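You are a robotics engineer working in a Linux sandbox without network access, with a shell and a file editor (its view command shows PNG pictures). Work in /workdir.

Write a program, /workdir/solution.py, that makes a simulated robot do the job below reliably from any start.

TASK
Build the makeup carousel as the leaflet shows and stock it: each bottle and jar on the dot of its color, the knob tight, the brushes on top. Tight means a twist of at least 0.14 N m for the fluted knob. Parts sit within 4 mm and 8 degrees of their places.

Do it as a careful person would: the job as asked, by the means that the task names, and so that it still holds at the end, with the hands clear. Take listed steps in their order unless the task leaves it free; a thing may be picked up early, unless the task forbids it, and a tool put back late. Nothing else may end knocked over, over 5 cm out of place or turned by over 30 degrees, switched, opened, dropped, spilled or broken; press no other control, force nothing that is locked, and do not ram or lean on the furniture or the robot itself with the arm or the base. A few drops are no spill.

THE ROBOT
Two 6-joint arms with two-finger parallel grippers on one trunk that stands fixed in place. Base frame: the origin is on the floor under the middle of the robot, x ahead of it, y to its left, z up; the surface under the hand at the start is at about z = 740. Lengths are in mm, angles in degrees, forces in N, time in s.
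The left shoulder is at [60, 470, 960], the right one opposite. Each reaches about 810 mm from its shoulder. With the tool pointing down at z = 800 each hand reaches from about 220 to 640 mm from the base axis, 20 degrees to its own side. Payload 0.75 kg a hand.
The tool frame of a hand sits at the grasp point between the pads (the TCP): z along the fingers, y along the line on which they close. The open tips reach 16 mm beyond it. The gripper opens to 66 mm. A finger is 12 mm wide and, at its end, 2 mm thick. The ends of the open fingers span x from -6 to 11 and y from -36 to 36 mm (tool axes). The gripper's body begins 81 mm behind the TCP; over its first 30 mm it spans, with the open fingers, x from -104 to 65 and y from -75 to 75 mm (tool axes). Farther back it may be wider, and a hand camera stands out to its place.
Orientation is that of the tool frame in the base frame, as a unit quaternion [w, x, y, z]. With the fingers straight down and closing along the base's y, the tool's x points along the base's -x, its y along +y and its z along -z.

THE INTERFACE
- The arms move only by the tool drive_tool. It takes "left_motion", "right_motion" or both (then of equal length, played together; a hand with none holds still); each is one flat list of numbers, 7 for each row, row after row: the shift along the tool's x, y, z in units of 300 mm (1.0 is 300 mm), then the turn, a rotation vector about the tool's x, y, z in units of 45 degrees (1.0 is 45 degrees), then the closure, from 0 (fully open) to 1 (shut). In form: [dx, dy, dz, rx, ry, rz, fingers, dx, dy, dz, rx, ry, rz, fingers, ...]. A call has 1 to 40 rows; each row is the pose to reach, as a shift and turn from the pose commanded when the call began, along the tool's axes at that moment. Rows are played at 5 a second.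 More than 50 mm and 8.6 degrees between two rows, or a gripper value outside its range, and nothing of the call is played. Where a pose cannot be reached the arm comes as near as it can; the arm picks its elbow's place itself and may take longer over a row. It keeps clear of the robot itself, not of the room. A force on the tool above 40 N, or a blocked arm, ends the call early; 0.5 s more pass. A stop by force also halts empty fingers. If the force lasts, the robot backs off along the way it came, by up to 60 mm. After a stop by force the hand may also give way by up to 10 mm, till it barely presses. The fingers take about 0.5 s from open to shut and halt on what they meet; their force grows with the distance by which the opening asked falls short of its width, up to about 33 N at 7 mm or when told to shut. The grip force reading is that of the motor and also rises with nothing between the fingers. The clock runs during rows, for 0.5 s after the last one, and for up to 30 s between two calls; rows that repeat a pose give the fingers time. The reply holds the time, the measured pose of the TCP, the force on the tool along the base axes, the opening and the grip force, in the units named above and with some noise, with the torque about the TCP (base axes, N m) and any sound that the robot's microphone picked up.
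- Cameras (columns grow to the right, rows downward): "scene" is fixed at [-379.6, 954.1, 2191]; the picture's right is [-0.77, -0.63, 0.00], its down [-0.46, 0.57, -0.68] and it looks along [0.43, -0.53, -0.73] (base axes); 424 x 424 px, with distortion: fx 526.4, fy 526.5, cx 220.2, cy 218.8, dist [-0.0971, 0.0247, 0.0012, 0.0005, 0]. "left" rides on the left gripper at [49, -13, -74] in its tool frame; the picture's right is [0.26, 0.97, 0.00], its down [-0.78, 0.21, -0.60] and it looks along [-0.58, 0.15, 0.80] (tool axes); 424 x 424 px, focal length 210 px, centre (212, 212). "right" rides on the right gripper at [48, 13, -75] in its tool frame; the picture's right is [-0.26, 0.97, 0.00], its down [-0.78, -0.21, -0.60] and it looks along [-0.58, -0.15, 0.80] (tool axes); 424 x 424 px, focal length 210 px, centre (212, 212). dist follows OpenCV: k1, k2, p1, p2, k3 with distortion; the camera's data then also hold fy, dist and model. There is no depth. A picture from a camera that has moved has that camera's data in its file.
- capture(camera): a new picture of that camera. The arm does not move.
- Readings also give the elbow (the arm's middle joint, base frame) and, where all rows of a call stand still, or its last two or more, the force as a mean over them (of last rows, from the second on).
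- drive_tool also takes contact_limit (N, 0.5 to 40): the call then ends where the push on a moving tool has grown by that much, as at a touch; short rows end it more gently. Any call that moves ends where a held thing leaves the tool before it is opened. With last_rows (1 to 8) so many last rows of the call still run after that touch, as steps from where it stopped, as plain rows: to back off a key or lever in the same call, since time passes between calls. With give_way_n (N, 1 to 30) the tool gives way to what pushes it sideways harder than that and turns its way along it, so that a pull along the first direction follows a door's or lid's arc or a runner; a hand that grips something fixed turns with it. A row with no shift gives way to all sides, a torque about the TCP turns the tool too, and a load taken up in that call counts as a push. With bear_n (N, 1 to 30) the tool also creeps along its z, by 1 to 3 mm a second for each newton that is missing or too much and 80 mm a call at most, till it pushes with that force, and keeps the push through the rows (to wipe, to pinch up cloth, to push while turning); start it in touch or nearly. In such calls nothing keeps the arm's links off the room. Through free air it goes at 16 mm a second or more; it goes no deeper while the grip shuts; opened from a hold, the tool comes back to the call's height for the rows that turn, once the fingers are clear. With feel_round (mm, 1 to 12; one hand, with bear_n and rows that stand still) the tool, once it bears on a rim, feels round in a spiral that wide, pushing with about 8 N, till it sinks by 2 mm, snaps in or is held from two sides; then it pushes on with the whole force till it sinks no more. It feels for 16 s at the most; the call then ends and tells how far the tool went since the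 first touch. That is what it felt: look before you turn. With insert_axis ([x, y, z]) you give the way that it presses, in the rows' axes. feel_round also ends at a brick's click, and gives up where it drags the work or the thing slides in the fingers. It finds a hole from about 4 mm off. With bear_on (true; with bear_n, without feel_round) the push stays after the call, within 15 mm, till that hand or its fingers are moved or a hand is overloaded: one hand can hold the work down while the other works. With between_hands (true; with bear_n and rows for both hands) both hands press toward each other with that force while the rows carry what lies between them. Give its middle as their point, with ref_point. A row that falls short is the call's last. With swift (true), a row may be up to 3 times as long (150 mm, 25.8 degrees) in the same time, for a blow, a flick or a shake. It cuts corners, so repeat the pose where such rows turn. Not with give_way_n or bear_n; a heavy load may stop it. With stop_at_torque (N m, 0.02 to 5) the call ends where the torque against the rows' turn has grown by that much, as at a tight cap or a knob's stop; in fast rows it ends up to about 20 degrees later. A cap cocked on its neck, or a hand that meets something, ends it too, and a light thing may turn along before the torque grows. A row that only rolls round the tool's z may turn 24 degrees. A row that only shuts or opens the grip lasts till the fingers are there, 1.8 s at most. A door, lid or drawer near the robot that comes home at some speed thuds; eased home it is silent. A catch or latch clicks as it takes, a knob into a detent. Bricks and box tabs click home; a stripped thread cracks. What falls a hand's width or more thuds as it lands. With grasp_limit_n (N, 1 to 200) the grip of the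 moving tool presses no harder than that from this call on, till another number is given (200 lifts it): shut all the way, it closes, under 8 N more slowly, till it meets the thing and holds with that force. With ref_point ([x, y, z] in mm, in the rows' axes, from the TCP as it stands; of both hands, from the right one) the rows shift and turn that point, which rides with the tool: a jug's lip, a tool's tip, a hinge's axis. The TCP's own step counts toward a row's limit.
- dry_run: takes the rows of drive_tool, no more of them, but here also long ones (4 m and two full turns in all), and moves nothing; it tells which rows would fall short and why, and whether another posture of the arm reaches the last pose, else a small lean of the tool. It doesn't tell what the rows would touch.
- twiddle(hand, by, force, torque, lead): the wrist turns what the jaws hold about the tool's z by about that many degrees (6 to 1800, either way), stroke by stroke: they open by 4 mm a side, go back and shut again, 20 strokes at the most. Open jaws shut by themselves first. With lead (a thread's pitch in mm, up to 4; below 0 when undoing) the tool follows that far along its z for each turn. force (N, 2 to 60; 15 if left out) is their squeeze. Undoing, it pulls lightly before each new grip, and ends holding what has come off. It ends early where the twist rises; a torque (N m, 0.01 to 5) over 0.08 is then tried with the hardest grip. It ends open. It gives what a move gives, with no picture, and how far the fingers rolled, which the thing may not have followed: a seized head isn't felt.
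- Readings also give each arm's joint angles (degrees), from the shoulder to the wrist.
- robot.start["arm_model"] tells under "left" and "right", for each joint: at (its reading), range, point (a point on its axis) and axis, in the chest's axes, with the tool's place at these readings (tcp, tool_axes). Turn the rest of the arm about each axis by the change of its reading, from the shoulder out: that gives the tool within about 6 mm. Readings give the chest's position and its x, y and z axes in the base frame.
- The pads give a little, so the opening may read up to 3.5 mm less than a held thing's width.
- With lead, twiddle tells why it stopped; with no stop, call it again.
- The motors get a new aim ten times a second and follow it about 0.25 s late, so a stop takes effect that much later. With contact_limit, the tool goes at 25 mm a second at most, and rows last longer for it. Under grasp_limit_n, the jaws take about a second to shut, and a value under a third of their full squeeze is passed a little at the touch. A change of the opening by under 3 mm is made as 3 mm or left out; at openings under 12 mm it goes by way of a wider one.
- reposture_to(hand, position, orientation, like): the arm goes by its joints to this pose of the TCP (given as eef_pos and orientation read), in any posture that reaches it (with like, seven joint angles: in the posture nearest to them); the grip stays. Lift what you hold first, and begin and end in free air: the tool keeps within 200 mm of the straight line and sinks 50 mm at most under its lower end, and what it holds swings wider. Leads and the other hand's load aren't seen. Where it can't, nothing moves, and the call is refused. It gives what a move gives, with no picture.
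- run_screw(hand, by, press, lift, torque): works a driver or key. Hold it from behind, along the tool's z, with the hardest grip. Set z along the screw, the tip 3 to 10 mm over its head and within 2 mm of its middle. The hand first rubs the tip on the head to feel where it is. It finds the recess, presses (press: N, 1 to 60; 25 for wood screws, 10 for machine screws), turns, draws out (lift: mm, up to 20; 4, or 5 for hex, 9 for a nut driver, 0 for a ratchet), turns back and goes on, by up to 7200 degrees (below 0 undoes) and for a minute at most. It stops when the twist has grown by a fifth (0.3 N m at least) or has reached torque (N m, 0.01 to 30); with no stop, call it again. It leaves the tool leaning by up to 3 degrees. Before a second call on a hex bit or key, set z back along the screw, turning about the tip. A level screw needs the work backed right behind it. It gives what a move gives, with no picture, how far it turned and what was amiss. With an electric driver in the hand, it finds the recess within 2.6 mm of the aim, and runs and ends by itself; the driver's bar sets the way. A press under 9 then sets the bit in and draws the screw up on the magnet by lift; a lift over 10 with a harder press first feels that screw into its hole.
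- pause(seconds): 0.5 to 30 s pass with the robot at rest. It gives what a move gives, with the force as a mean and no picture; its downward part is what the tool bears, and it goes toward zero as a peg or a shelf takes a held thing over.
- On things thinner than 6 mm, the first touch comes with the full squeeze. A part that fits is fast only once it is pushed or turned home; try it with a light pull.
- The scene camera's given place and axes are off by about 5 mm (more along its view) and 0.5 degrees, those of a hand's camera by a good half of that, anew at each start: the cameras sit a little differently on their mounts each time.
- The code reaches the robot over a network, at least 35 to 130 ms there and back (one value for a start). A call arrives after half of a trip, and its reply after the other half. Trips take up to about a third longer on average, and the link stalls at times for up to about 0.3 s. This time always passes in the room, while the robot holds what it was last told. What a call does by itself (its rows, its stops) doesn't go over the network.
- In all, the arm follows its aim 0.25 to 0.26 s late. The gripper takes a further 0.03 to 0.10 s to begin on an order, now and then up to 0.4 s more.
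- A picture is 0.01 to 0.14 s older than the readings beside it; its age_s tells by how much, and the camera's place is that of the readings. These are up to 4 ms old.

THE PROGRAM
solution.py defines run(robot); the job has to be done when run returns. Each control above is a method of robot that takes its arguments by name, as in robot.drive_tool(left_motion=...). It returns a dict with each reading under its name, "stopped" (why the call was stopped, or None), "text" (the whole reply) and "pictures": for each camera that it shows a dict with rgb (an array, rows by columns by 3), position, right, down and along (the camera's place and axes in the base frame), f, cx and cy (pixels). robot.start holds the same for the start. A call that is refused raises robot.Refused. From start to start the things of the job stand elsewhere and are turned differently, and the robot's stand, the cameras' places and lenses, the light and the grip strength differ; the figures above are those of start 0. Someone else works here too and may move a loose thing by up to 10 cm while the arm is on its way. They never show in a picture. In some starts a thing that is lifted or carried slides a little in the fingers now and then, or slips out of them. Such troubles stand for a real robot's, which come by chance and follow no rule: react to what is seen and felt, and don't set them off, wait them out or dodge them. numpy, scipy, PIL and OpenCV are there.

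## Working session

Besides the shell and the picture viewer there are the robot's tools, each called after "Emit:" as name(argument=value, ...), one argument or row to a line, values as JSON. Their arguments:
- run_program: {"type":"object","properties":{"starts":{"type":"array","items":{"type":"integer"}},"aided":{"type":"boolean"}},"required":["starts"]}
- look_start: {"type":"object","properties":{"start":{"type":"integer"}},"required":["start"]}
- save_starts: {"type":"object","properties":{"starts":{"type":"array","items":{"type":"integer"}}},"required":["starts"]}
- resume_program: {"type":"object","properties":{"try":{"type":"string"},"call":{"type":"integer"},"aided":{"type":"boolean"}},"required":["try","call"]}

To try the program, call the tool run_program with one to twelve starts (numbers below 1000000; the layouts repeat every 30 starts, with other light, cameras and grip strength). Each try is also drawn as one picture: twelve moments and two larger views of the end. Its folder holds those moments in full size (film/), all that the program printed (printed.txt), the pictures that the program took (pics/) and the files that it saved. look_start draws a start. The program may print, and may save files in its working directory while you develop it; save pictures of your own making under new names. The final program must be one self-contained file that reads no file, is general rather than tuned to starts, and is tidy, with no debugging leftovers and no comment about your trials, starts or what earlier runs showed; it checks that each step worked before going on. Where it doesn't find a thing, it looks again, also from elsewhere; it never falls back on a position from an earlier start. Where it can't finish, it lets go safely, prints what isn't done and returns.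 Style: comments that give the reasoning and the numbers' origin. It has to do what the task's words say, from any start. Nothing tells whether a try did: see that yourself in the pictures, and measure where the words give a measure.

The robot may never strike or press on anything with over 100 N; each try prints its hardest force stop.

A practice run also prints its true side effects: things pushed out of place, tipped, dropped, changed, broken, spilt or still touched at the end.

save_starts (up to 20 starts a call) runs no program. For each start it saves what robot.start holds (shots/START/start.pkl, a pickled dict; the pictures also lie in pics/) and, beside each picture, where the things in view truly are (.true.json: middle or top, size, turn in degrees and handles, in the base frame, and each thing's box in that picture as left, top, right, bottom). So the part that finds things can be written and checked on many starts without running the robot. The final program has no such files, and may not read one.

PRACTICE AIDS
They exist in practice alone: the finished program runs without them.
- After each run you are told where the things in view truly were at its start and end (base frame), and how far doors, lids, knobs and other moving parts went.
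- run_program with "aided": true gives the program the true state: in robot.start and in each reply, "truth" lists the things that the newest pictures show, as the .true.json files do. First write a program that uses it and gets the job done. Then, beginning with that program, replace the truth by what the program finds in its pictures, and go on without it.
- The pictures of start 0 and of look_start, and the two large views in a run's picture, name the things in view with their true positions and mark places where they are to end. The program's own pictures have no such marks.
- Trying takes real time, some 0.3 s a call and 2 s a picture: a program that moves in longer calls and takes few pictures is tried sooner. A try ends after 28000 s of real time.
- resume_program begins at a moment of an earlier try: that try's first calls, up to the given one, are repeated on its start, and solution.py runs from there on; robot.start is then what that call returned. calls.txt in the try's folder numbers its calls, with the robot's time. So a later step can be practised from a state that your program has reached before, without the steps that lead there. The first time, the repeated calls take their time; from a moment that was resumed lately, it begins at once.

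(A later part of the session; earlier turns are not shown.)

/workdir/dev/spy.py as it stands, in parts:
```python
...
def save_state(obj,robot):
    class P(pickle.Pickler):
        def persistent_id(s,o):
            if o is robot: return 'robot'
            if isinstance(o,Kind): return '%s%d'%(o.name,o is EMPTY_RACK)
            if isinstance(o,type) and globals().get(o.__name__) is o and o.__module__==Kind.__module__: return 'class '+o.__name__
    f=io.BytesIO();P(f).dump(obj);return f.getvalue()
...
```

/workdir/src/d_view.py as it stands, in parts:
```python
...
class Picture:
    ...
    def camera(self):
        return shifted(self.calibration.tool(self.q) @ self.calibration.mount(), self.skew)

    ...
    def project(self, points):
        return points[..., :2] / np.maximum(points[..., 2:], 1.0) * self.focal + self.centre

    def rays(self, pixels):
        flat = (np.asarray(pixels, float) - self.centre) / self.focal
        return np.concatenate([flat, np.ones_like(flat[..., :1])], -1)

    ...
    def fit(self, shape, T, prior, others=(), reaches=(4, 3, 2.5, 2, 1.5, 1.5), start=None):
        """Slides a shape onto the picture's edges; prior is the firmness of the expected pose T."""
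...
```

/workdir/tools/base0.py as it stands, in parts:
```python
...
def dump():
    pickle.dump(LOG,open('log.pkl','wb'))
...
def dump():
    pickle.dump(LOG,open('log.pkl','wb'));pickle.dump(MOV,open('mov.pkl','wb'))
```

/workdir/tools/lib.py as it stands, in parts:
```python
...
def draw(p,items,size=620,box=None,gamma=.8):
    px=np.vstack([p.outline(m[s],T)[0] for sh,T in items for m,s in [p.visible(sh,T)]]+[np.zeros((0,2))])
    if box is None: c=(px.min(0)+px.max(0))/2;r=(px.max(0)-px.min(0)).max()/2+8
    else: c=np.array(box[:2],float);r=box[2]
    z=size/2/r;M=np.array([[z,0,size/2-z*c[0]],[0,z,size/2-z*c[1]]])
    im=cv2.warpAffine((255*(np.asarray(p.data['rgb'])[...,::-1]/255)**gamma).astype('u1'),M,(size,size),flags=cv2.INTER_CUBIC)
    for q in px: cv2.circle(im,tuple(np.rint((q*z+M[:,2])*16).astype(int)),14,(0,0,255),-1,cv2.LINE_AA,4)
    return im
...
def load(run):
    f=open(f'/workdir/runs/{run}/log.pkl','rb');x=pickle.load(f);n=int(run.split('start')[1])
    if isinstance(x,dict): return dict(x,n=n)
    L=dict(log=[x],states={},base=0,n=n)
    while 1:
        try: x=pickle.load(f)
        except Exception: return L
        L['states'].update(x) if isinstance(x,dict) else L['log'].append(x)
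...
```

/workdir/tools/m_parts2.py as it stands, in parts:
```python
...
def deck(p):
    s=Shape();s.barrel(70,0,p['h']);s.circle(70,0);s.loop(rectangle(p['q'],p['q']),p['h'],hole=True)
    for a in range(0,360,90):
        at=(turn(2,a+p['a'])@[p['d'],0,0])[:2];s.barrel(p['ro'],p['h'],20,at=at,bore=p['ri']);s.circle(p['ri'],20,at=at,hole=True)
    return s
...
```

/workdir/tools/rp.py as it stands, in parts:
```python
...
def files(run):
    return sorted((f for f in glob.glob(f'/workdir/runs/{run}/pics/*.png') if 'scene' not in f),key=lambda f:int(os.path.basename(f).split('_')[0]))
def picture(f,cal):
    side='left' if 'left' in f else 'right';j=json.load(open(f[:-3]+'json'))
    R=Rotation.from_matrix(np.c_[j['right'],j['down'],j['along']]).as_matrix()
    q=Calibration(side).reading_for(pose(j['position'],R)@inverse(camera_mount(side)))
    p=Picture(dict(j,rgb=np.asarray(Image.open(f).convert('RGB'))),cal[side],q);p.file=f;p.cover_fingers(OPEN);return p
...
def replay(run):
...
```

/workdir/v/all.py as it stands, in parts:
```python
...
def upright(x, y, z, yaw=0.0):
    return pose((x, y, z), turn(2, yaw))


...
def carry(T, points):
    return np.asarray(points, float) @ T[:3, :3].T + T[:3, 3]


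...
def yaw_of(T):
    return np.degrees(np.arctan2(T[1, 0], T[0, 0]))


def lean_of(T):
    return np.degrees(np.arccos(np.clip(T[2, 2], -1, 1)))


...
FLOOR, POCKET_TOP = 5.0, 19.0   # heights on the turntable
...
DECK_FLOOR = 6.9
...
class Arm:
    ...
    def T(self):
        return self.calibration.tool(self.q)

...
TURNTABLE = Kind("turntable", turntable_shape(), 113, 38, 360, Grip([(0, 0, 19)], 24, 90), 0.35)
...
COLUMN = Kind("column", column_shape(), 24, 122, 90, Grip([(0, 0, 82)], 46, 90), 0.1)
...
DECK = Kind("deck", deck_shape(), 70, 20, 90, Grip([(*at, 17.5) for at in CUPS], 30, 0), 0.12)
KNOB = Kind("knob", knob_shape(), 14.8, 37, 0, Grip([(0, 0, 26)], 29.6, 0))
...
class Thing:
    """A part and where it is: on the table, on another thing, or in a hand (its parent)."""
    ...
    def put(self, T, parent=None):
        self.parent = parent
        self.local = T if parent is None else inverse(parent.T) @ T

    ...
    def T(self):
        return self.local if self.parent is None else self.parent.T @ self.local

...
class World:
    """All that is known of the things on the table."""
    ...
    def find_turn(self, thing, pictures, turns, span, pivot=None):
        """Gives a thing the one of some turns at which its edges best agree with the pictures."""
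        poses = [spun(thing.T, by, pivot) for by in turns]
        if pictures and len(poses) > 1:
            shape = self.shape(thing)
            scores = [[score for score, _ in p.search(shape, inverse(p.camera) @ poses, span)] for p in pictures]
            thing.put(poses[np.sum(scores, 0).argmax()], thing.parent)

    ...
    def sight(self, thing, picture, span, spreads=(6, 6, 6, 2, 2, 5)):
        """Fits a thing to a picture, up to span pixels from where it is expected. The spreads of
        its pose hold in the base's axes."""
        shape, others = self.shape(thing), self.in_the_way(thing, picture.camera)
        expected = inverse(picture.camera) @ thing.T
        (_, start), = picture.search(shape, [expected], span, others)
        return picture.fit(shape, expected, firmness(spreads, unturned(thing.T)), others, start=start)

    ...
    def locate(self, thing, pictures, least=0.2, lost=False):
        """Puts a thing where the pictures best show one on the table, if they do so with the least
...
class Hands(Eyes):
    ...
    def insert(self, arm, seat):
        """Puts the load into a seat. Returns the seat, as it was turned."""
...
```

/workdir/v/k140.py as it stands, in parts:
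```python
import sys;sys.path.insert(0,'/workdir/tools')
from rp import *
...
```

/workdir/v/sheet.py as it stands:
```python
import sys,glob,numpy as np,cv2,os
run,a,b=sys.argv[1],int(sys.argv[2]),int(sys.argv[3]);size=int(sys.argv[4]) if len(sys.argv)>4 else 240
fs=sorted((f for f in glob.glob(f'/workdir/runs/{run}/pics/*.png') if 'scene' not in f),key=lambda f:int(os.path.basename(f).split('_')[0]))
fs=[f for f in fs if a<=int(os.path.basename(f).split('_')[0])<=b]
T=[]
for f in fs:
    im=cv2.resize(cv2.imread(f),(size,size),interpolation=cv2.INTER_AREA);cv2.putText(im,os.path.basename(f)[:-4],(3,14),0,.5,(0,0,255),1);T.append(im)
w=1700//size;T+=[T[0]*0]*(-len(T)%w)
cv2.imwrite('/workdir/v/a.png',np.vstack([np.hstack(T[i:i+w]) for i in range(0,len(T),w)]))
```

View /workdir/v/a.png

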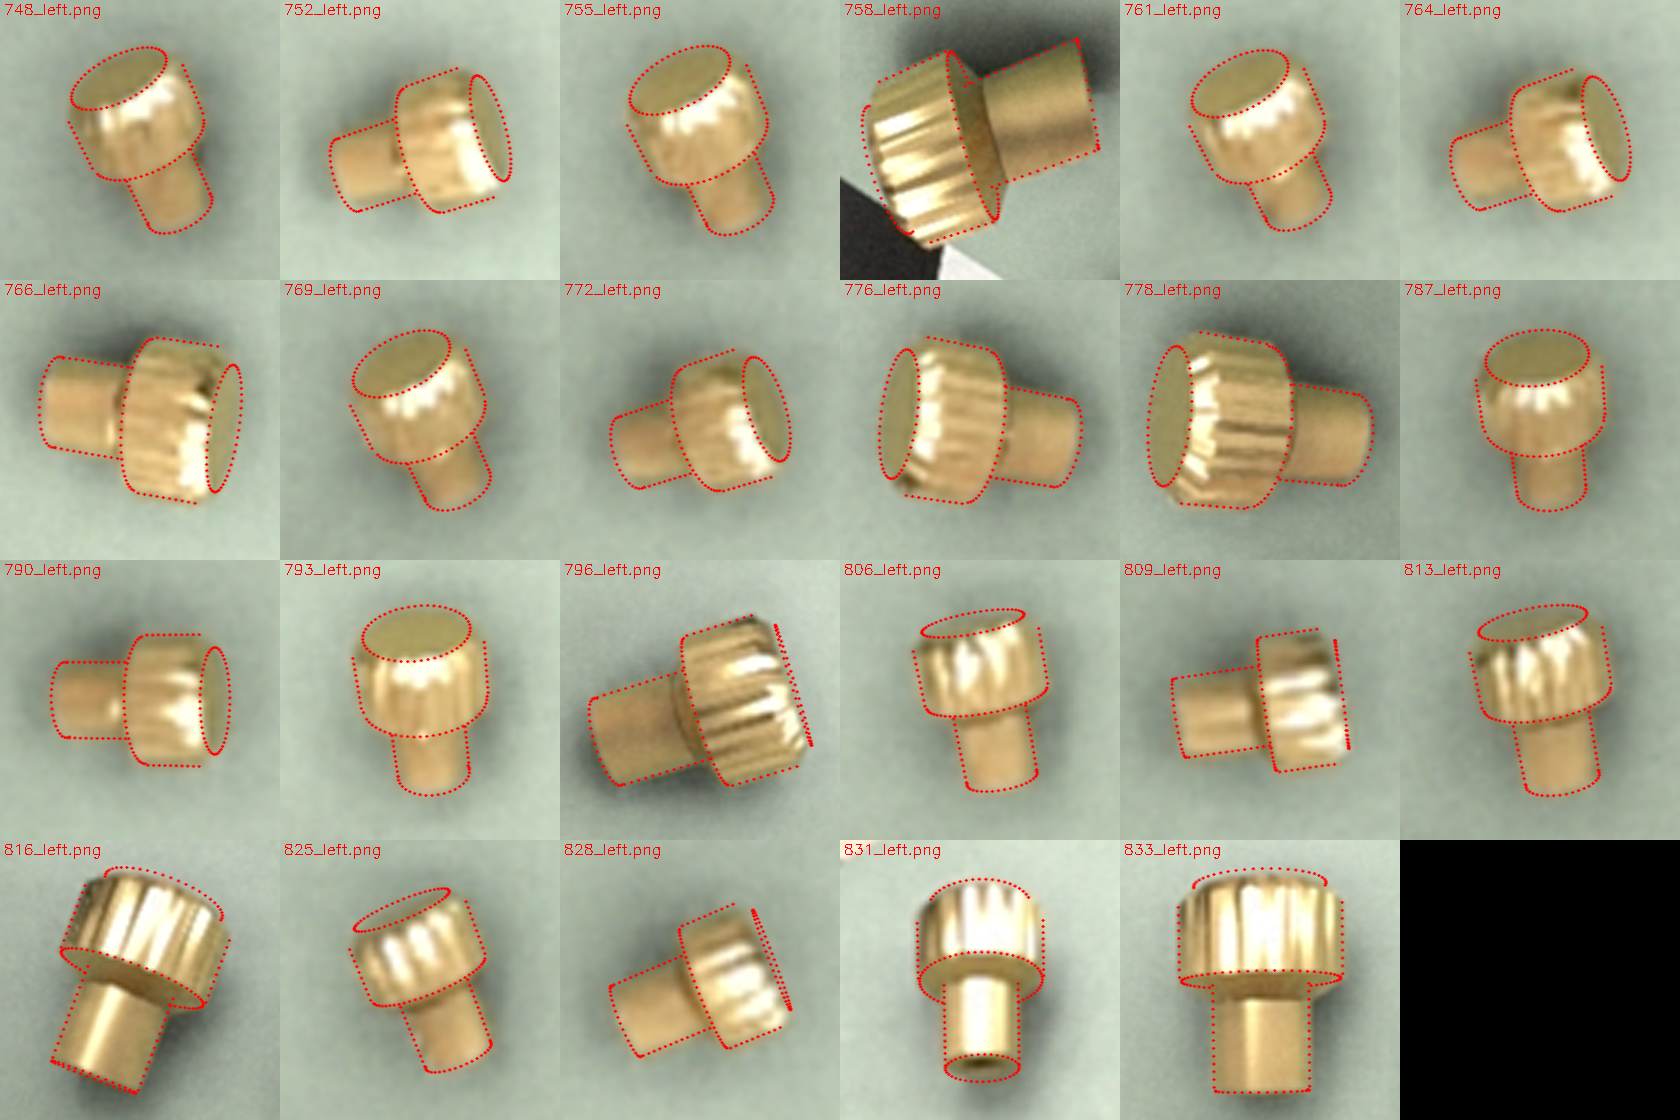

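```bash
cd /workdir; python3 v/sheet.py 052_start149 435 597 240; sed -n 1,5p runs/052_start149/calls.txt; tail -5 runs/052_start149/calls.txt; cat tools/lie.py
```

```text
1 4.6 s drive_tool
2 6.7 s drive_tool
3 9.7 s drive_tool
4 11.9 s drive_tool
5 12.1 s capture
547 1168.6 s drive_tool
548 1169.8 s drive_tool
549 1172.1 s drive_tool
550 1176.8 s drive_tool
551 1180.1 s drive_tool
"""planning only: how often a toppled thing can be stood up"""
from dry import *
def rests(kind):
    t=TOPPLED[kind];pass
    return [r for p,rs in t for r in rs]
def trial(n,seed):
    j=Dry(n);w=j.world;rs=np.random.RandomState(n*100+seed)
    for t in w.things: t.tried=[]
    kinds=[*LACQUERS,*FOUNDATIONS,PERFUME,COLUMN,BRUSH,BRUSH,KNOB,*JARS];kind=kinds[rs.randint(len(kinds))]
    th=w.all(kind);th=th[rs.randint(len(th))];at=th.spot.copy()
    spot,_=j.planner.site();j.planner.keep_clear=[(spot,TURNTABLE.radius+25)]
    for _ in range(200):
        a=rs.uniform(0,360);r=rests(kind);d=rs.uniform(25,90)
        th.put(upright(*(at+turn(2,a+rs.normal()*20)[:2,0]*d),TABLE_Z,a)@r[rs.randint(len(r))])
        b=moved_balls(th.T,kind.balls)
        if w.clearance(b,[th])>1 and b[:,0].min()>185: break
    j.seen=lambda:tb.append([f.name for f in traceback.extract_tb(sys.exc_info()[2])][2:]);tb=[];said=[];globals()['print']=0
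    import builtins;pr=builtins.print;builtins.print=lambda *a:said.append(a[0][a[0].index(':')+2:][:40])
    desc=(n,seed,kind.name,th.ball[0][:2].round(),round(wrap(heading(th.T[:2,2])-heading(th.spot-SHOULDER[j.planner.nearer_arm(th.spot).side][:2]))),round(norm(th.spot-SHOULDER[j.planner.nearer_arm(th.spot).side][:2])))
    def step(t):
        for _ in range(3):
            if t.lies: j.stow(t)
        if t.lies: raise Trouble('still lies')
    j.find_again=lambda t:True
    try: j.persist(step,th);ok=True
    except Trouble: ok=False
    builtins.print=pr;del globals()['print']
    return ok,desc,j.out,sorted(set(said)),sorted(j.warn)[:2]+(tb[-1] if not ok else [])
if __name__=='__main__':
    good=tot=0
    for n in range(int(sys.argv[1]),30,2):
        for seed in range(int(sys.argv[2])):
            t0=time.time();ok,desc,out,said,warn=trial(n,seed);good+=ok;tot+=1
            if not ok or warn: print(ok,*desc,*out[:4],said,warn,round(time.time()-t0),flush=True)
    print(good,'of',tot)
```

View /workdir/v/a.png

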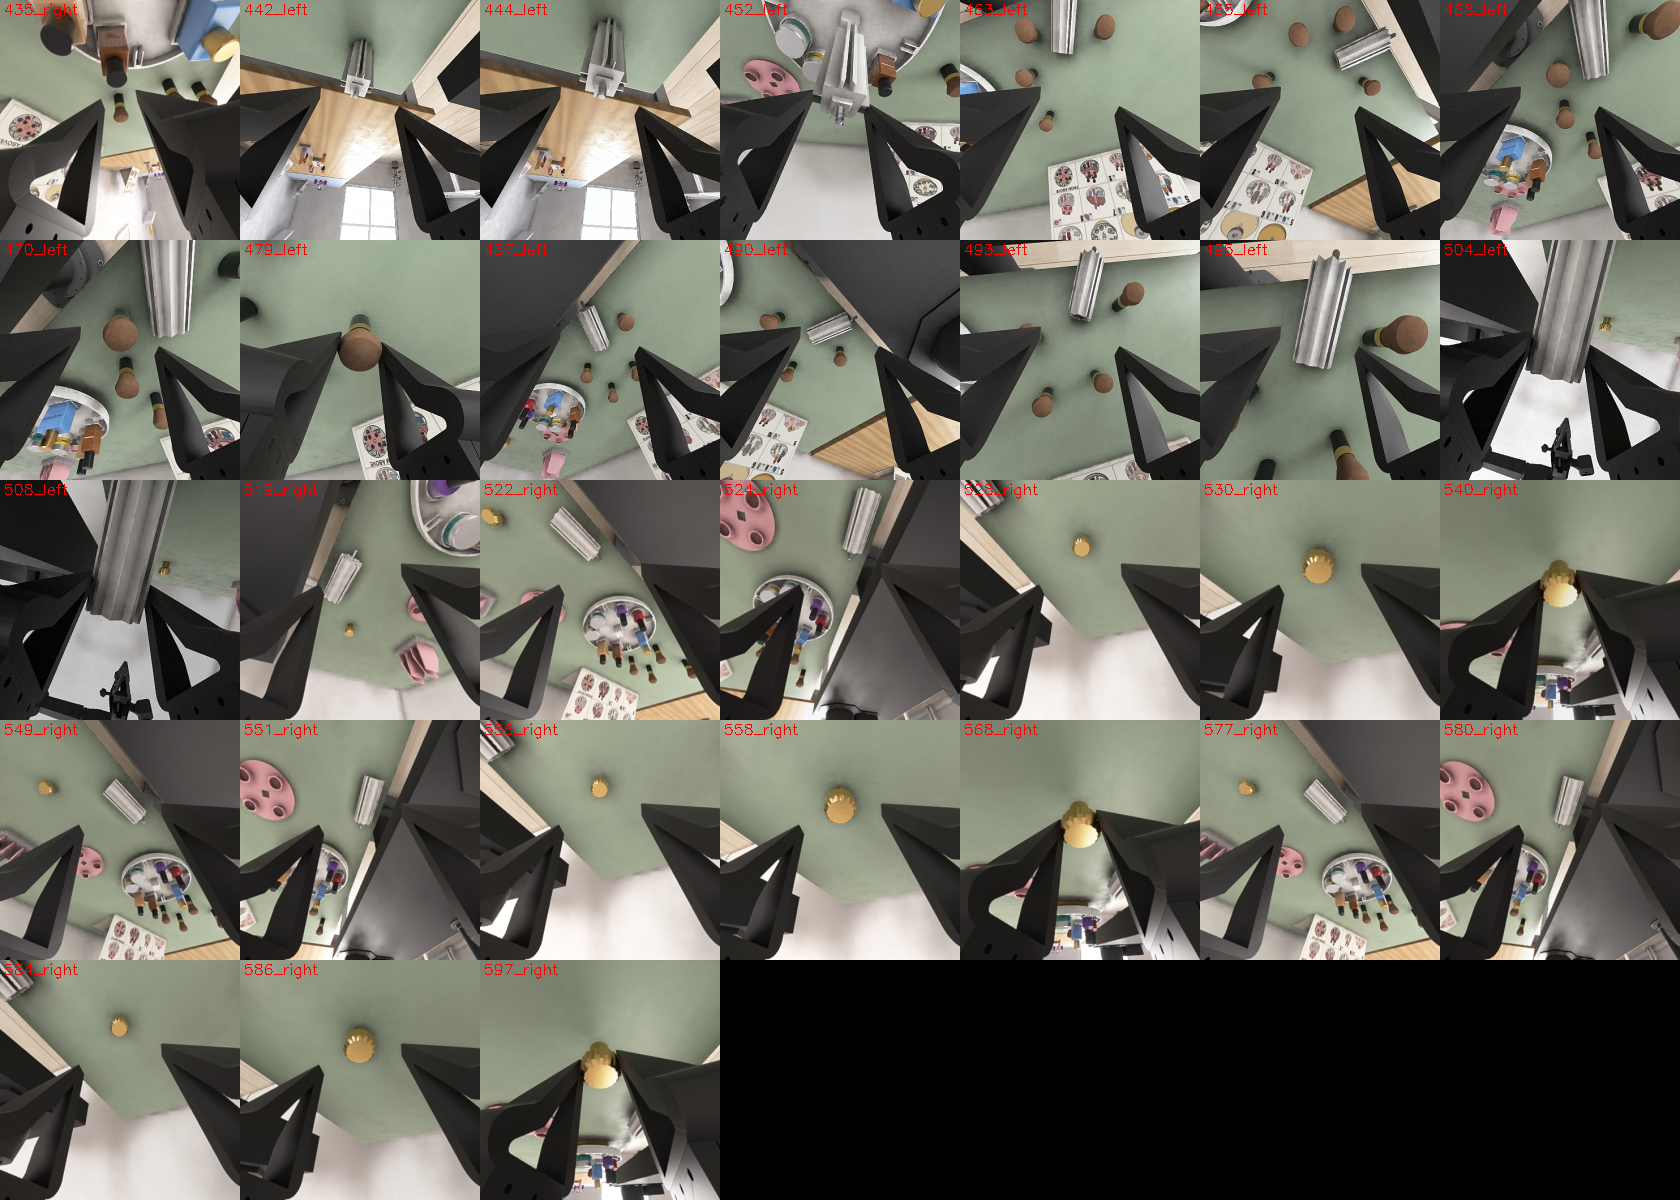

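```bash
cd /workdir; cat tools/dry.py; cat > v/k149.py <<'E'
import sys;sys.path.insert(0,'/workdir/tools')
from rp import *
import os
run='052_start149'
h,P,err=replay(run);print(err)
for t in h.world.things: print(t.name,t.T[:3,3].round(),round(yaw_of(t.T)))
cal={a.side:a.calibration for a in h.arms}
F={int(os.path.basename(f).split('_')[0]):f for f in files(run)}
h.arms=None
pickle.dump((cal,save_state(h.world,0)),open('v/s149.pkl','wb'))
W=h.world
for k,ids in ((TURNTABLE,[487,522,549,577]),(DECK,[519,524,551,580]),(KNOB,[519,522]),(COLUMN,[463,465]),(COLUMN,[487,490]),(COLUMN,[519,522,524]),(COLUMN,[549,551]),(COLUMN,[577,580])):
    W2=World();W2.table=W.table;t=Thing(k,np.eye(4));W2.things=[t]
    ok=W2.locate(t,[picture(F[i],cal) for i in ids],.2,lost=True);print(k.name,ids,ok,t.T[:3,3].round(),t.T[:3,2].round(2),t.T[:3,0].round(2))
E
python3 v/k149.py
```

```text
"""whole job, planning only, on the true layouts"""
from t10 import *
import traceback,os
class Robot:
    Refused=KeyError
class DryArm(Arm):
    def __init__(s,side):
        s.side=side;s.skew=None;s.mate=None;s.calibration=Calibration(side);s.held=None;s.gap=66;s.q=solve_joints(side,rest_pose(side));s.closure=0;s.aim=s.q;s.bias=np.zeros(6)
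        s.reply=collections.defaultdict(int);s.width=s.wide=4
    def track(s,readings,free=True):
        for q in readings:
            assert np.isfinite(q).all()
            if q[2]<8 or q[1]>69.8 or abs(q[5])>173 or q[4]>124 or q[4]<6 or abs(q[3])>130: s.job.warn.add('limit %s %s'%(s.job.now,q.round()//10*10))
        if np.abs(np.diff([s.q]+list(readings),axis=0)).max()>25: s.job.warn.add('jump '+s.job.now)
        s.q=readings[-1];s.job.rows+=len(readings)
    def open_to(s,gap): s.closure=1-min(gap,OPEN)/OPEN;s.gap=gap if gap else s.wide-1
    def shut(s,f=0): s.open_to(0)
    def relax(s): pass
    def roll(s,a): return 0
    def look(s): return None
    def take_aim(s): pass
class Dry(Job):
    def __init__(s,n):
        h=load_state(open('/workdir/v/sv%d.pkl'%n,'rb').read(),None);s.world=h.world;s.arms=[DryArm('left'),DryArm('right')]
        for a,b in zip(s.arms,h.arms): a.calibration=b.calibration;a.calibration.values[1]+=float(os.environ.get("SH",0));a.q=a.reading_for(rest_pose(a.side))
        s.planner=Planner(s.world,s.arms);s.tight=False;s.patience=40;s.out=[];s.warn=set();s.rows=0;s.now=''
        for a in s.arms: a.job=s
        s.arms[0].mate,s.arms[1].mate=s.arms[::-1]
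    def survey(s,a): pass
    def seen(s): raise
    def gauge(s,arm,t):
        for a in(50,-50): s.view(arm,t.T[:3,3],220,a)
        return []
    def mark(s,k): pass
    def log(s,*a):
        if a[0] in('plan','stow'): s.out.append('%s%s:%s%.0f'%('>'*(a[0]=='stow'),a[1].split()[-1][:3],a[2][0],a[3]))
    def spot(s,*a): return True
    def see_held(s,*a): return 0
    def realign(s,*a): pass
    def post(s,arm,seat):
        T=s.planner.lookout(arm.mate,arm,seat)
        if T is None: s.warn.add('no lookout');return
        cam=(T@camera_mount('left'))[:3,3]-carry(seat.T,(0,0,100));s.out.append('[%d %.2f]'%(norm(cam),abs(unit(cam)@seat.T[:3,1])));s.travel(arm.mate,T)
    def pick(s,thing,plan): s.now=thing.name;plan.arm.wide=plan.width;super().pick(thing,plan)
    def release(s,arm,*a): super().release(arm,*a);arm.wide=4
    def see_pressing(s,*a): return np.zeros(6),0
    def lower(s,arm,seat): arm.line(s.at(arm,seat,0));return 0
    def check_seated(s,*a): pass
    def knob_height(s,*a): return 0
    def stroke(s,*a): return True
World.dot_colours=lambda s,p:[np.array(PAINTS[k]) for k in 'yellow teal purple red blue tan brown'.split()[::1]]
if __name__=='__main__':
    for n in map(int,sys.argv[1:]):
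        t0=time.time();j=Dry(n);err=''
        try: j.build()
        except Trouble as e: err='TROUBLE %s %s %s'%(j.now,e,[f.name for f in traceback.extract_tb(e.__traceback__)][2:])
        except Exception: err=traceback.format_exc()[-600:]
        f=j.world.one(FOOT).spot;print(n,[round(norm(f-SHOULDER[s][:2])) for s in SHOULDER],*j.out,j.rows,round(time.time()-t0),sorted(j.warn)[:3] or '',err,flush=True)

turntable [465. 352. 740.] 160
foot [441. -62. 740.] 3
deck [ 482. -240.  740.] 1
rack [ 595. -425.  740.] 0
perfume [ 378. -485.  740.] 91
purple lacquer [ 318. -294.  740.] 16
red lacquer [404.  58. 740.] -8
yellow jar [ 384. -574.  740.] 1
teal jar [597. -52. 740.] 2
brown foundation [ 347. -190.  740.] 28
tan foundation [ 448. -536.  740.] 74
brush [250. 212. 740.] -2
brush [319. 172. 740.] 1
brush [435. 168. 740.] 3
brush [281. 344. 740.] -7
glide ring [ 270. -150.  740.] -2
column [319.  36. 740.] 74
knob [ 329. -438.  740.] 3
divider [ 595. -383.  744.] 0
divider [ 595. -411.  744.] 180
divider [ 595. -439.  744.] 0
divider [ 595. -467.  744.] 180
turntable [487, 522, 549, 577] False [0. 0. 0.] [0. 0. 1.] [1. 0. 0.]
deck [519, 524, 551, 580] True [ 481. -241.  740.] [0. 0. 1.] [1.   0.02 0.  ]
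knob [519, 522] True [ 330. -441.  740.] [0. 0. 1.] [1. 0. 0.]
column [463, 465] True [328.  63. 762.] [ 0.95 -0.33  0.  ] [ 0. -0. -1.]
column [487, 490] True [200. 297. 762.] [ 0.92 -0.38  0.  ] [ 0.32  0.77 -0.56]
column [519, 522, 524] True [ 235. -347.  762.] [-0.01  1.    0.  ] [-0.56 -0.01 -0.83]
column [549, 551] True [ 235. -344.  762.] [-0.01  1.    0.  ] [-0.56 -0.01 -0.83]
column [577, 580] True [ 235. -345.  762.] [-0.01  1.    0.  ] [-0.56 -0.01 -0.83]
```

```bash
cd /workdir/tools; (python3 lie.py 0 4 > ../v/lie0.txt 2>&1 &) ; (python3 lie.py 1 4 > ../v/lie1.txt 2>&1 &); cd ..; cat runs/052_start145/printed.txt; python3 v/sheet.py 052_start145 690 790 340; ls runs/052_start145/pics | grep png | sort -n | awk -F_ '$1>685 && $1<920' | tr '\n' ' '
```

```text
Try 1 with the teal jar: the teal jar slipped out of the fingers.
Try 1 with the brush: the brush does not sit right.
Try 2 with the brush: the brush is not where it was.
Try 3 with the brush: the brush is not where it was.
Try 4 with the brush: the brush is not where it was.
Try 5 with the brush: the brush is not where it was.
Try 6 with the brush: the fingers missed the brush.
Try 7 with the brush: the fingers missed the brush.
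Giving up: the brush would not go into its place.
Not done: the brush is not in its place.
690_right.png 692_right.png 702_right.png 706_right.png 708_right.png 711_right.png 714_right.png 716_right.png 725_right.png 730_right.png 732_right.png 735_right.png 742_left.png 760_right.png 775_right.png 807_right.png 825_right.png 855_right.png 865_right.png 878_right.png 888_right.png 899_left.png 901_left.png 909_left.png 915_left.png 
```

View /workdir/v/a.png

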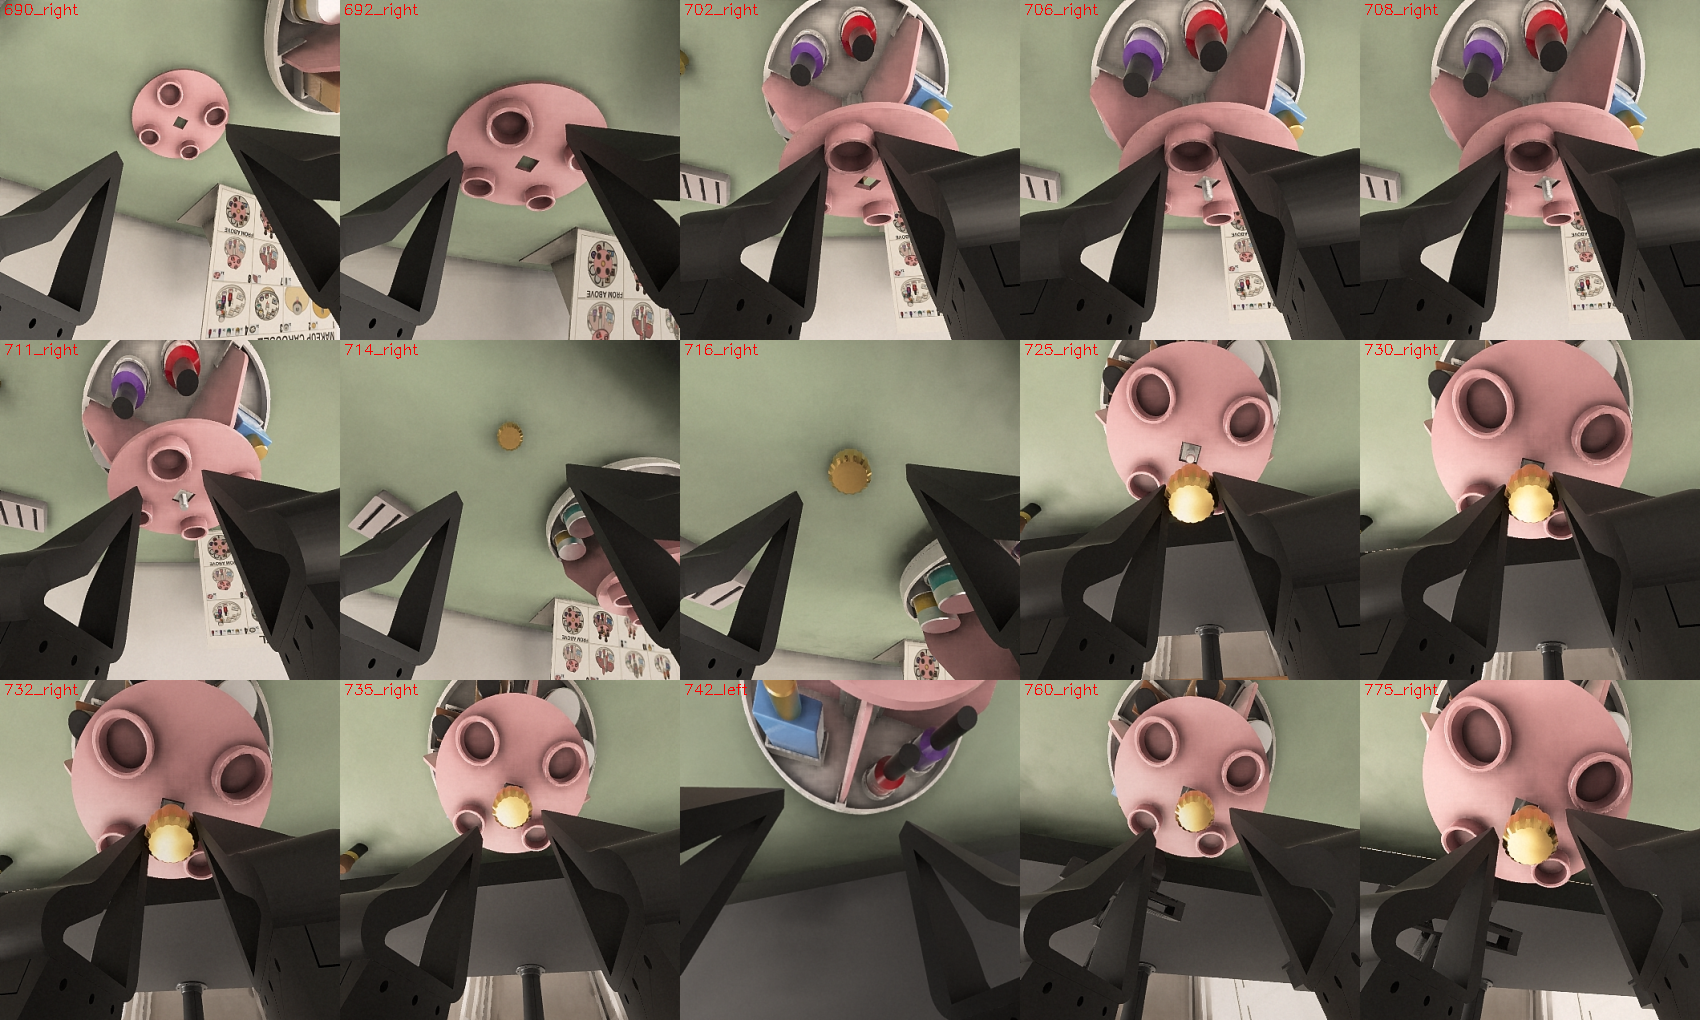

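```bash
cd /workdir; cat > v/k145.py <<'E'
import sys;sys.path.insert(0,'/workdir/tools')
from rp import *
import os
run=sys.argv[1]
f='v/s_%s.pkl'%run
if not os.path.exists(f):
    h,P,err=replay(run);print(err);cal={a.side:a.calibration for a in h.arms}
    pickle.dump((cal,save_state(h.world,0)),open(f,'wb'))
cal,_=pickle.load(open(f,'rb'))
F={int(os.path.basename(f).split('_')[0]):f for f in files(run)}
x,y=map(float,sys.argv[2:4])
W=World();deck=Thing(DECK,upright(x,y,873));tt=Thing(TURNTABLE,upright(x,y,766));W.things=[deck,tt];ims=[]
for i in map(int,sys.argv[4:]):
    p=picture(F[i],cal)
    deck.put(upright(x,y,873));W.find_turn(deck,[p],np.arange(0,90,2),14);fit=W.sight(deck,p,14,(6,6,6,3,3,5));T=p.camera@fit.T;deck.put(T);fit=W.sight(deck,p,2,(6,6,6,3,3,5));T=p.camera@fit.T
    tt.put(upright(x,y,766));W.find_turn(tt,[p],np.arange(0,360,2),8);f2=W.sight(tt,p,8,(6,6,6,1,1,5));T2=p.camera@f2.T
    print(i,T[:3,3].round(1),'yaw %.1f lean %.1f match %.2f'%(yaw_of(T)%90,lean_of(T),fit.match),'| tt',T2[:3,3].round(1),'yaw %.1f match %.2f vis %.2f'%(yaw_of(T2)%90,f2.match,f2.visible),'cam z',p.camera[2,3].round())
    c=p.project(carry(fit.T,(0,0,8)));ims.append(draw(p,[],400,(*c,45)));cv2.putText(ims[-1],str(i),(3,14),0,.5,(0,0,255),1)
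ims+=[ims[0]*0]*(-len(ims)%4)
cv2.imwrite('v/a.png',np.vstack([np.hstack(ims[i:i+4]) for i in range(0,len(ims),4)]))
E
python3 - <<'E'
import sys;sys.path.insert(0,'/workdir/tools')
import json
j=json.load(open('/workdir/runs/052_start145/pics/775_right.json'));print(j['position'])
E
grep -n "" runs/052_start145/calls.txt | sed -n 700,705p; ls runs/052_start145/film
```

```text
[390.3, -11.1, 995.5]
700:700 1300.7 s drive_tool
701:701 1301.7 s drive_tool
702:702 1302.7 s drive_tool
703:703 1303.8 s drive_tool
704:704 1305.6 s drive_tool
705:705 1305.7 s capture
00_0s.png
01_43s.png
02_133s.png
03_187s.png
04_300s.png
05_423s.png
06_659s.png
07_903s.png
08_1116s.png
09_1306s.png
10_1606s.png
11_1800s.png
```

```bash
cd /workdir; python3 v/k145.py 052_start145 390 -62 702 706 708 711 725 730 732 735 760 775 807 825 855 865 878 888
```

```text
702 [399.2 -52.2 883.1] yaw 33.0 lean 4.4 match 0.40 | tt [394.1 -64.8 769.2] yaw 64.6 match 0.16 vis 0.55 cam z 993.0
706 [390.4 -55.3 874.6] yaw 53.2 lean 0.9 match 0.46 | tt [388.3 -54.2 764.3] yaw 9.5 match 0.16 vis 0.55 cam z 959.0
708 [393.2 -54.1 873.3] yaw 51.4 lean 1.2 match 0.46 | tt [391.2 -53.2 763.1] yaw 10.1 match 0.17 vis 0.54 cam z 959.0
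711 [392.  -50.7 886.5] yaw 69.6 lean 4.1 match 0.41 | tt [393.  -64.4 766.9] yaw 3.3 match 0.17 vis 0.58 cam z 992.0
725 [398.7 -53.  873.1] yaw 57.1 lean 3.5 match 0.41 | tt [389.  -73.6 766.8] yaw 46.2 match 0.13 vis 0.18 cam z 1028.0
730 [386.  -55.5 875.8] yaw 42.8 lean 1.6 match 0.47 | tt [389.9 -62.  766. ] yaw 8.0 match 0.06 vis 0.01 cam z 998.0
732 [386.  -55.6 876. ] yaw 42.8 lean 2.1 match 0.44 | tt [390.1 -62.  766. ] yaw 8.4 match 0.13 vis 0.01 cam z 998.0
735 [386.3 -53.9 870.8] yaw 43.7 lean 6.6 match 0.42 | tt [385.9 -67.7 768.3] yaw 32.9 match 0.12 vis 0.15 cam z 1041.0
760 [378.2 -54.9 871.4] yaw 66.2 lean 3.3 match 0.28 | tt [394.3 -54.6 761.3] yaw 90.0 match 0.32 vis 0.13 cam z 1040.0
775 [389.8 -66.4 876.1] yaw 7.1 lean 2.5 match 0.43 | tt [398.  -68.9 767.9] yaw 60.9 match 0.24 vis 0.11 cam z 996.0
807 [385.6 -55.8 870.1] yaw 12.3 lean 3.8 match 0.35 | tt [396.5 -54.8 767.3] yaw 52.4 match 0.23 vis 0.09 cam z 988.0
825 [387.1 -57.  870. ] yaw 13.6 lean 1.7 match 0.36 | tt [393.  -57.5 766.7] yaw 37.0 match 0.17 vis 0.08 cam z 994.0
855 [381.3 -58.4 871.2] yaw 8.1 lean 1.0 match 0.34 | tt [397.8 -57.7 766. ] yaw 49.4 match 0.15 vis 0.07 cam z 995.0
865 [385.4 -55.8 874.5] yaw 12.2 lean 1.4 match 0.35 | tt [385.5 -55.5 767.5] yaw 40.4 match 0.19 vis 0.12 cam z 998.0
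878 [382.9 -58.5 873.8] yaw 9.4 lean 2.5 match 0.34 | tt [388.9 -55.5 765.5] yaw 19.8 match 0.17 vis 0.13 cam z 997.0
888 [382.4 -58.2 872.4] yaw 10.0 lean 3.5 match 0.42 | tt [386.9 -58.  763.3] yaw 41.2 match 0.16 vis 0.10 cam z 990.0
```

View /workdir/v/a.png

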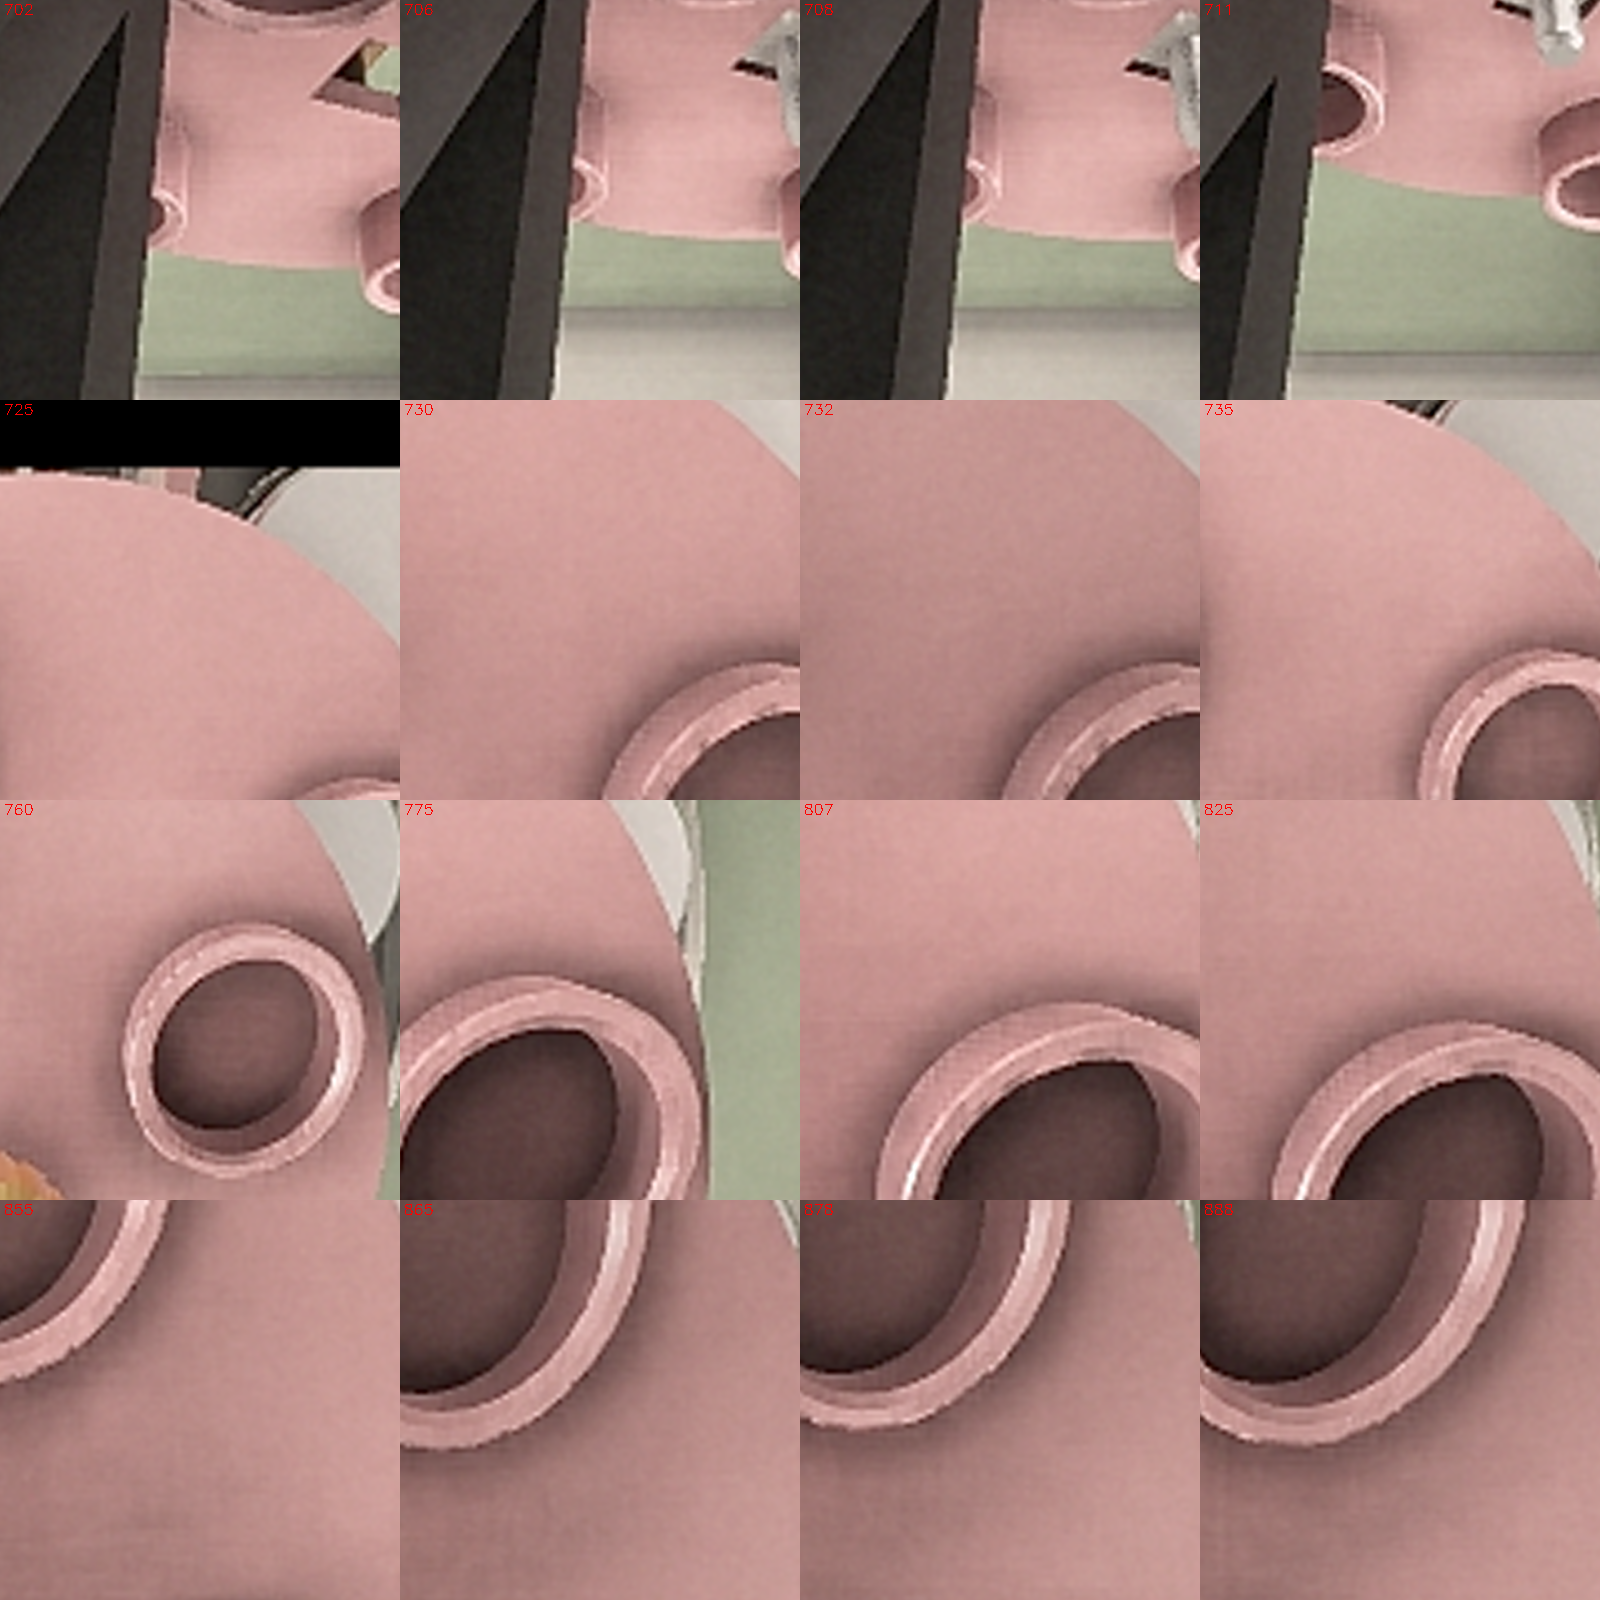

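```bash
cd /workdir; python3 - <<'E'
import sys;sys.path.insert(0,'/workdir/tools')
from rp import *
run='052_start145';cal,_=pickle.load(open('v/s_%s.pkl'%run,'rb'))
p=picture('runs/%s/pics/725_right.png'%run,cal);C=p.camera;r=C[:3,:3]@p.rays((170*424/340,112*424/340));print(C[:3,3]+r*(880-C[2,3])/r[2])
print(FLOOR,DECK_FLOOR)
E
```

```text
[343.47 -26.12 880.  ]
5.0 6.9
```

```bash
cd /workdir; python3 v/k145.py 052_start145 343 -26 702 706 708 711 725 730 732 735 760 775 807 825 855 865 878 888
```

```text
702 [351.6 -17.4 881.5] yaw 70.3 lean 4.8 match 0.48 | tt [341.4 -25.5 767.4] yaw 68.1 match 0.47 vis 0.51 cam z 993.0
706 [341.8 -25.6 874.5] yaw 68.0 lean 0.2 match 0.72 | tt [341.6 -25.8 767.7] yaw 25.7 match 0.37 vis 0.44 cam z 959.0
708 [341.7 -25.7 874.6] yaw 68.0 lean 0.2 match 0.74 | tt [341.6 -25.9 767.8] yaw 25.7 match 0.38 vis 0.43 cam z 959.0
711 [341.8 -25.7 874.8] yaw 67.9 lean 0.3 match 0.79 | tt [341.6 -25.8 767.6] yaw 68.0 match 0.45 vis 0.43 cam z 992.0
725 [343.3 -25.6 875.8] yaw 68.0 lean 0.5 match 0.78 | tt [342.3 -25.6 768.3] yaw 88.4 match 0.60 vis 0.15 cam z 1028.0
730 [343.6 -25.6 875.2] yaw 67.9 lean 0.5 match 0.80 | tt [342.3 -25.8 767.6] yaw 8.2 match 0.57 vis 0.10 cam z 998.0
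732 [343.7 -25.7 875.3] yaw 67.9 lean 0.5 match 0.78 | tt [342.4 -25.9 767.7] yaw 8.0 match 0.52 vis 0.11 cam z 998.0
735 [343.7 -26.4 875.9] yaw 67.8 lean 0.4 match 0.86 | tt [342.5 -25.8 768.3] yaw 68.3 match 0.65 vis 0.20 cam z 1041.0
760 [343.  -21.6 875.6] yaw 86.5 lean 2.6 match 0.70 | tt [341.9 -25.7 768.1] yaw 84.0 match 0.62 vis 0.22 cam z 1040.0
775 [342.7 -22.3 874.2] yaw 82.0 lean 3.2 match 0.63 | tt [343.2 -25.6 767.6] yaw 23.8 match 0.49 vis 0.12 cam z 996.0
807 [340.9 -25.8 875.1] yaw 77.6 lean 3.3 match 0.55 | tt [343.4 -25.8 767.4] yaw 29.7 match 0.38 vis 0.12 cam z 988.0
825 [340.4 -24.3 874. ] yaw 76.1 lean 2.2 match 0.56 | tt [342.5 -26.  768.6] yaw 38.9 match 0.35 vis 0.11 cam z 994.0
855 [343.5 -25.2 875.4] yaw 43.3 lean 2.8 match 0.62 | tt [343.2 -26.6 767.2] yaw 80.0 match 0.38 vis 0.09 cam z 995.0
865 [341.8 -25.8 873.7] yaw 35.0 lean 3.1 match 0.58 | tt [342.6 -26.7 768.4] yaw 30.7 match 0.36 vis 0.12 cam z 998.0
878 [343.2 -26.6 874.6] yaw 32.1 lean 2.7 match 0.58 | tt [343.5 -26.5 767.4] yaw 38.8 match 0.39 vis 0.14 cam z 997.0
888 [341.8 -26.2 874.5] yaw 28.6 lean 1.5 match 0.53 | tt [349.1 -23.6 762.4] yaw 36.4 match 0.27 vis 0.11 cam z 990.0
```

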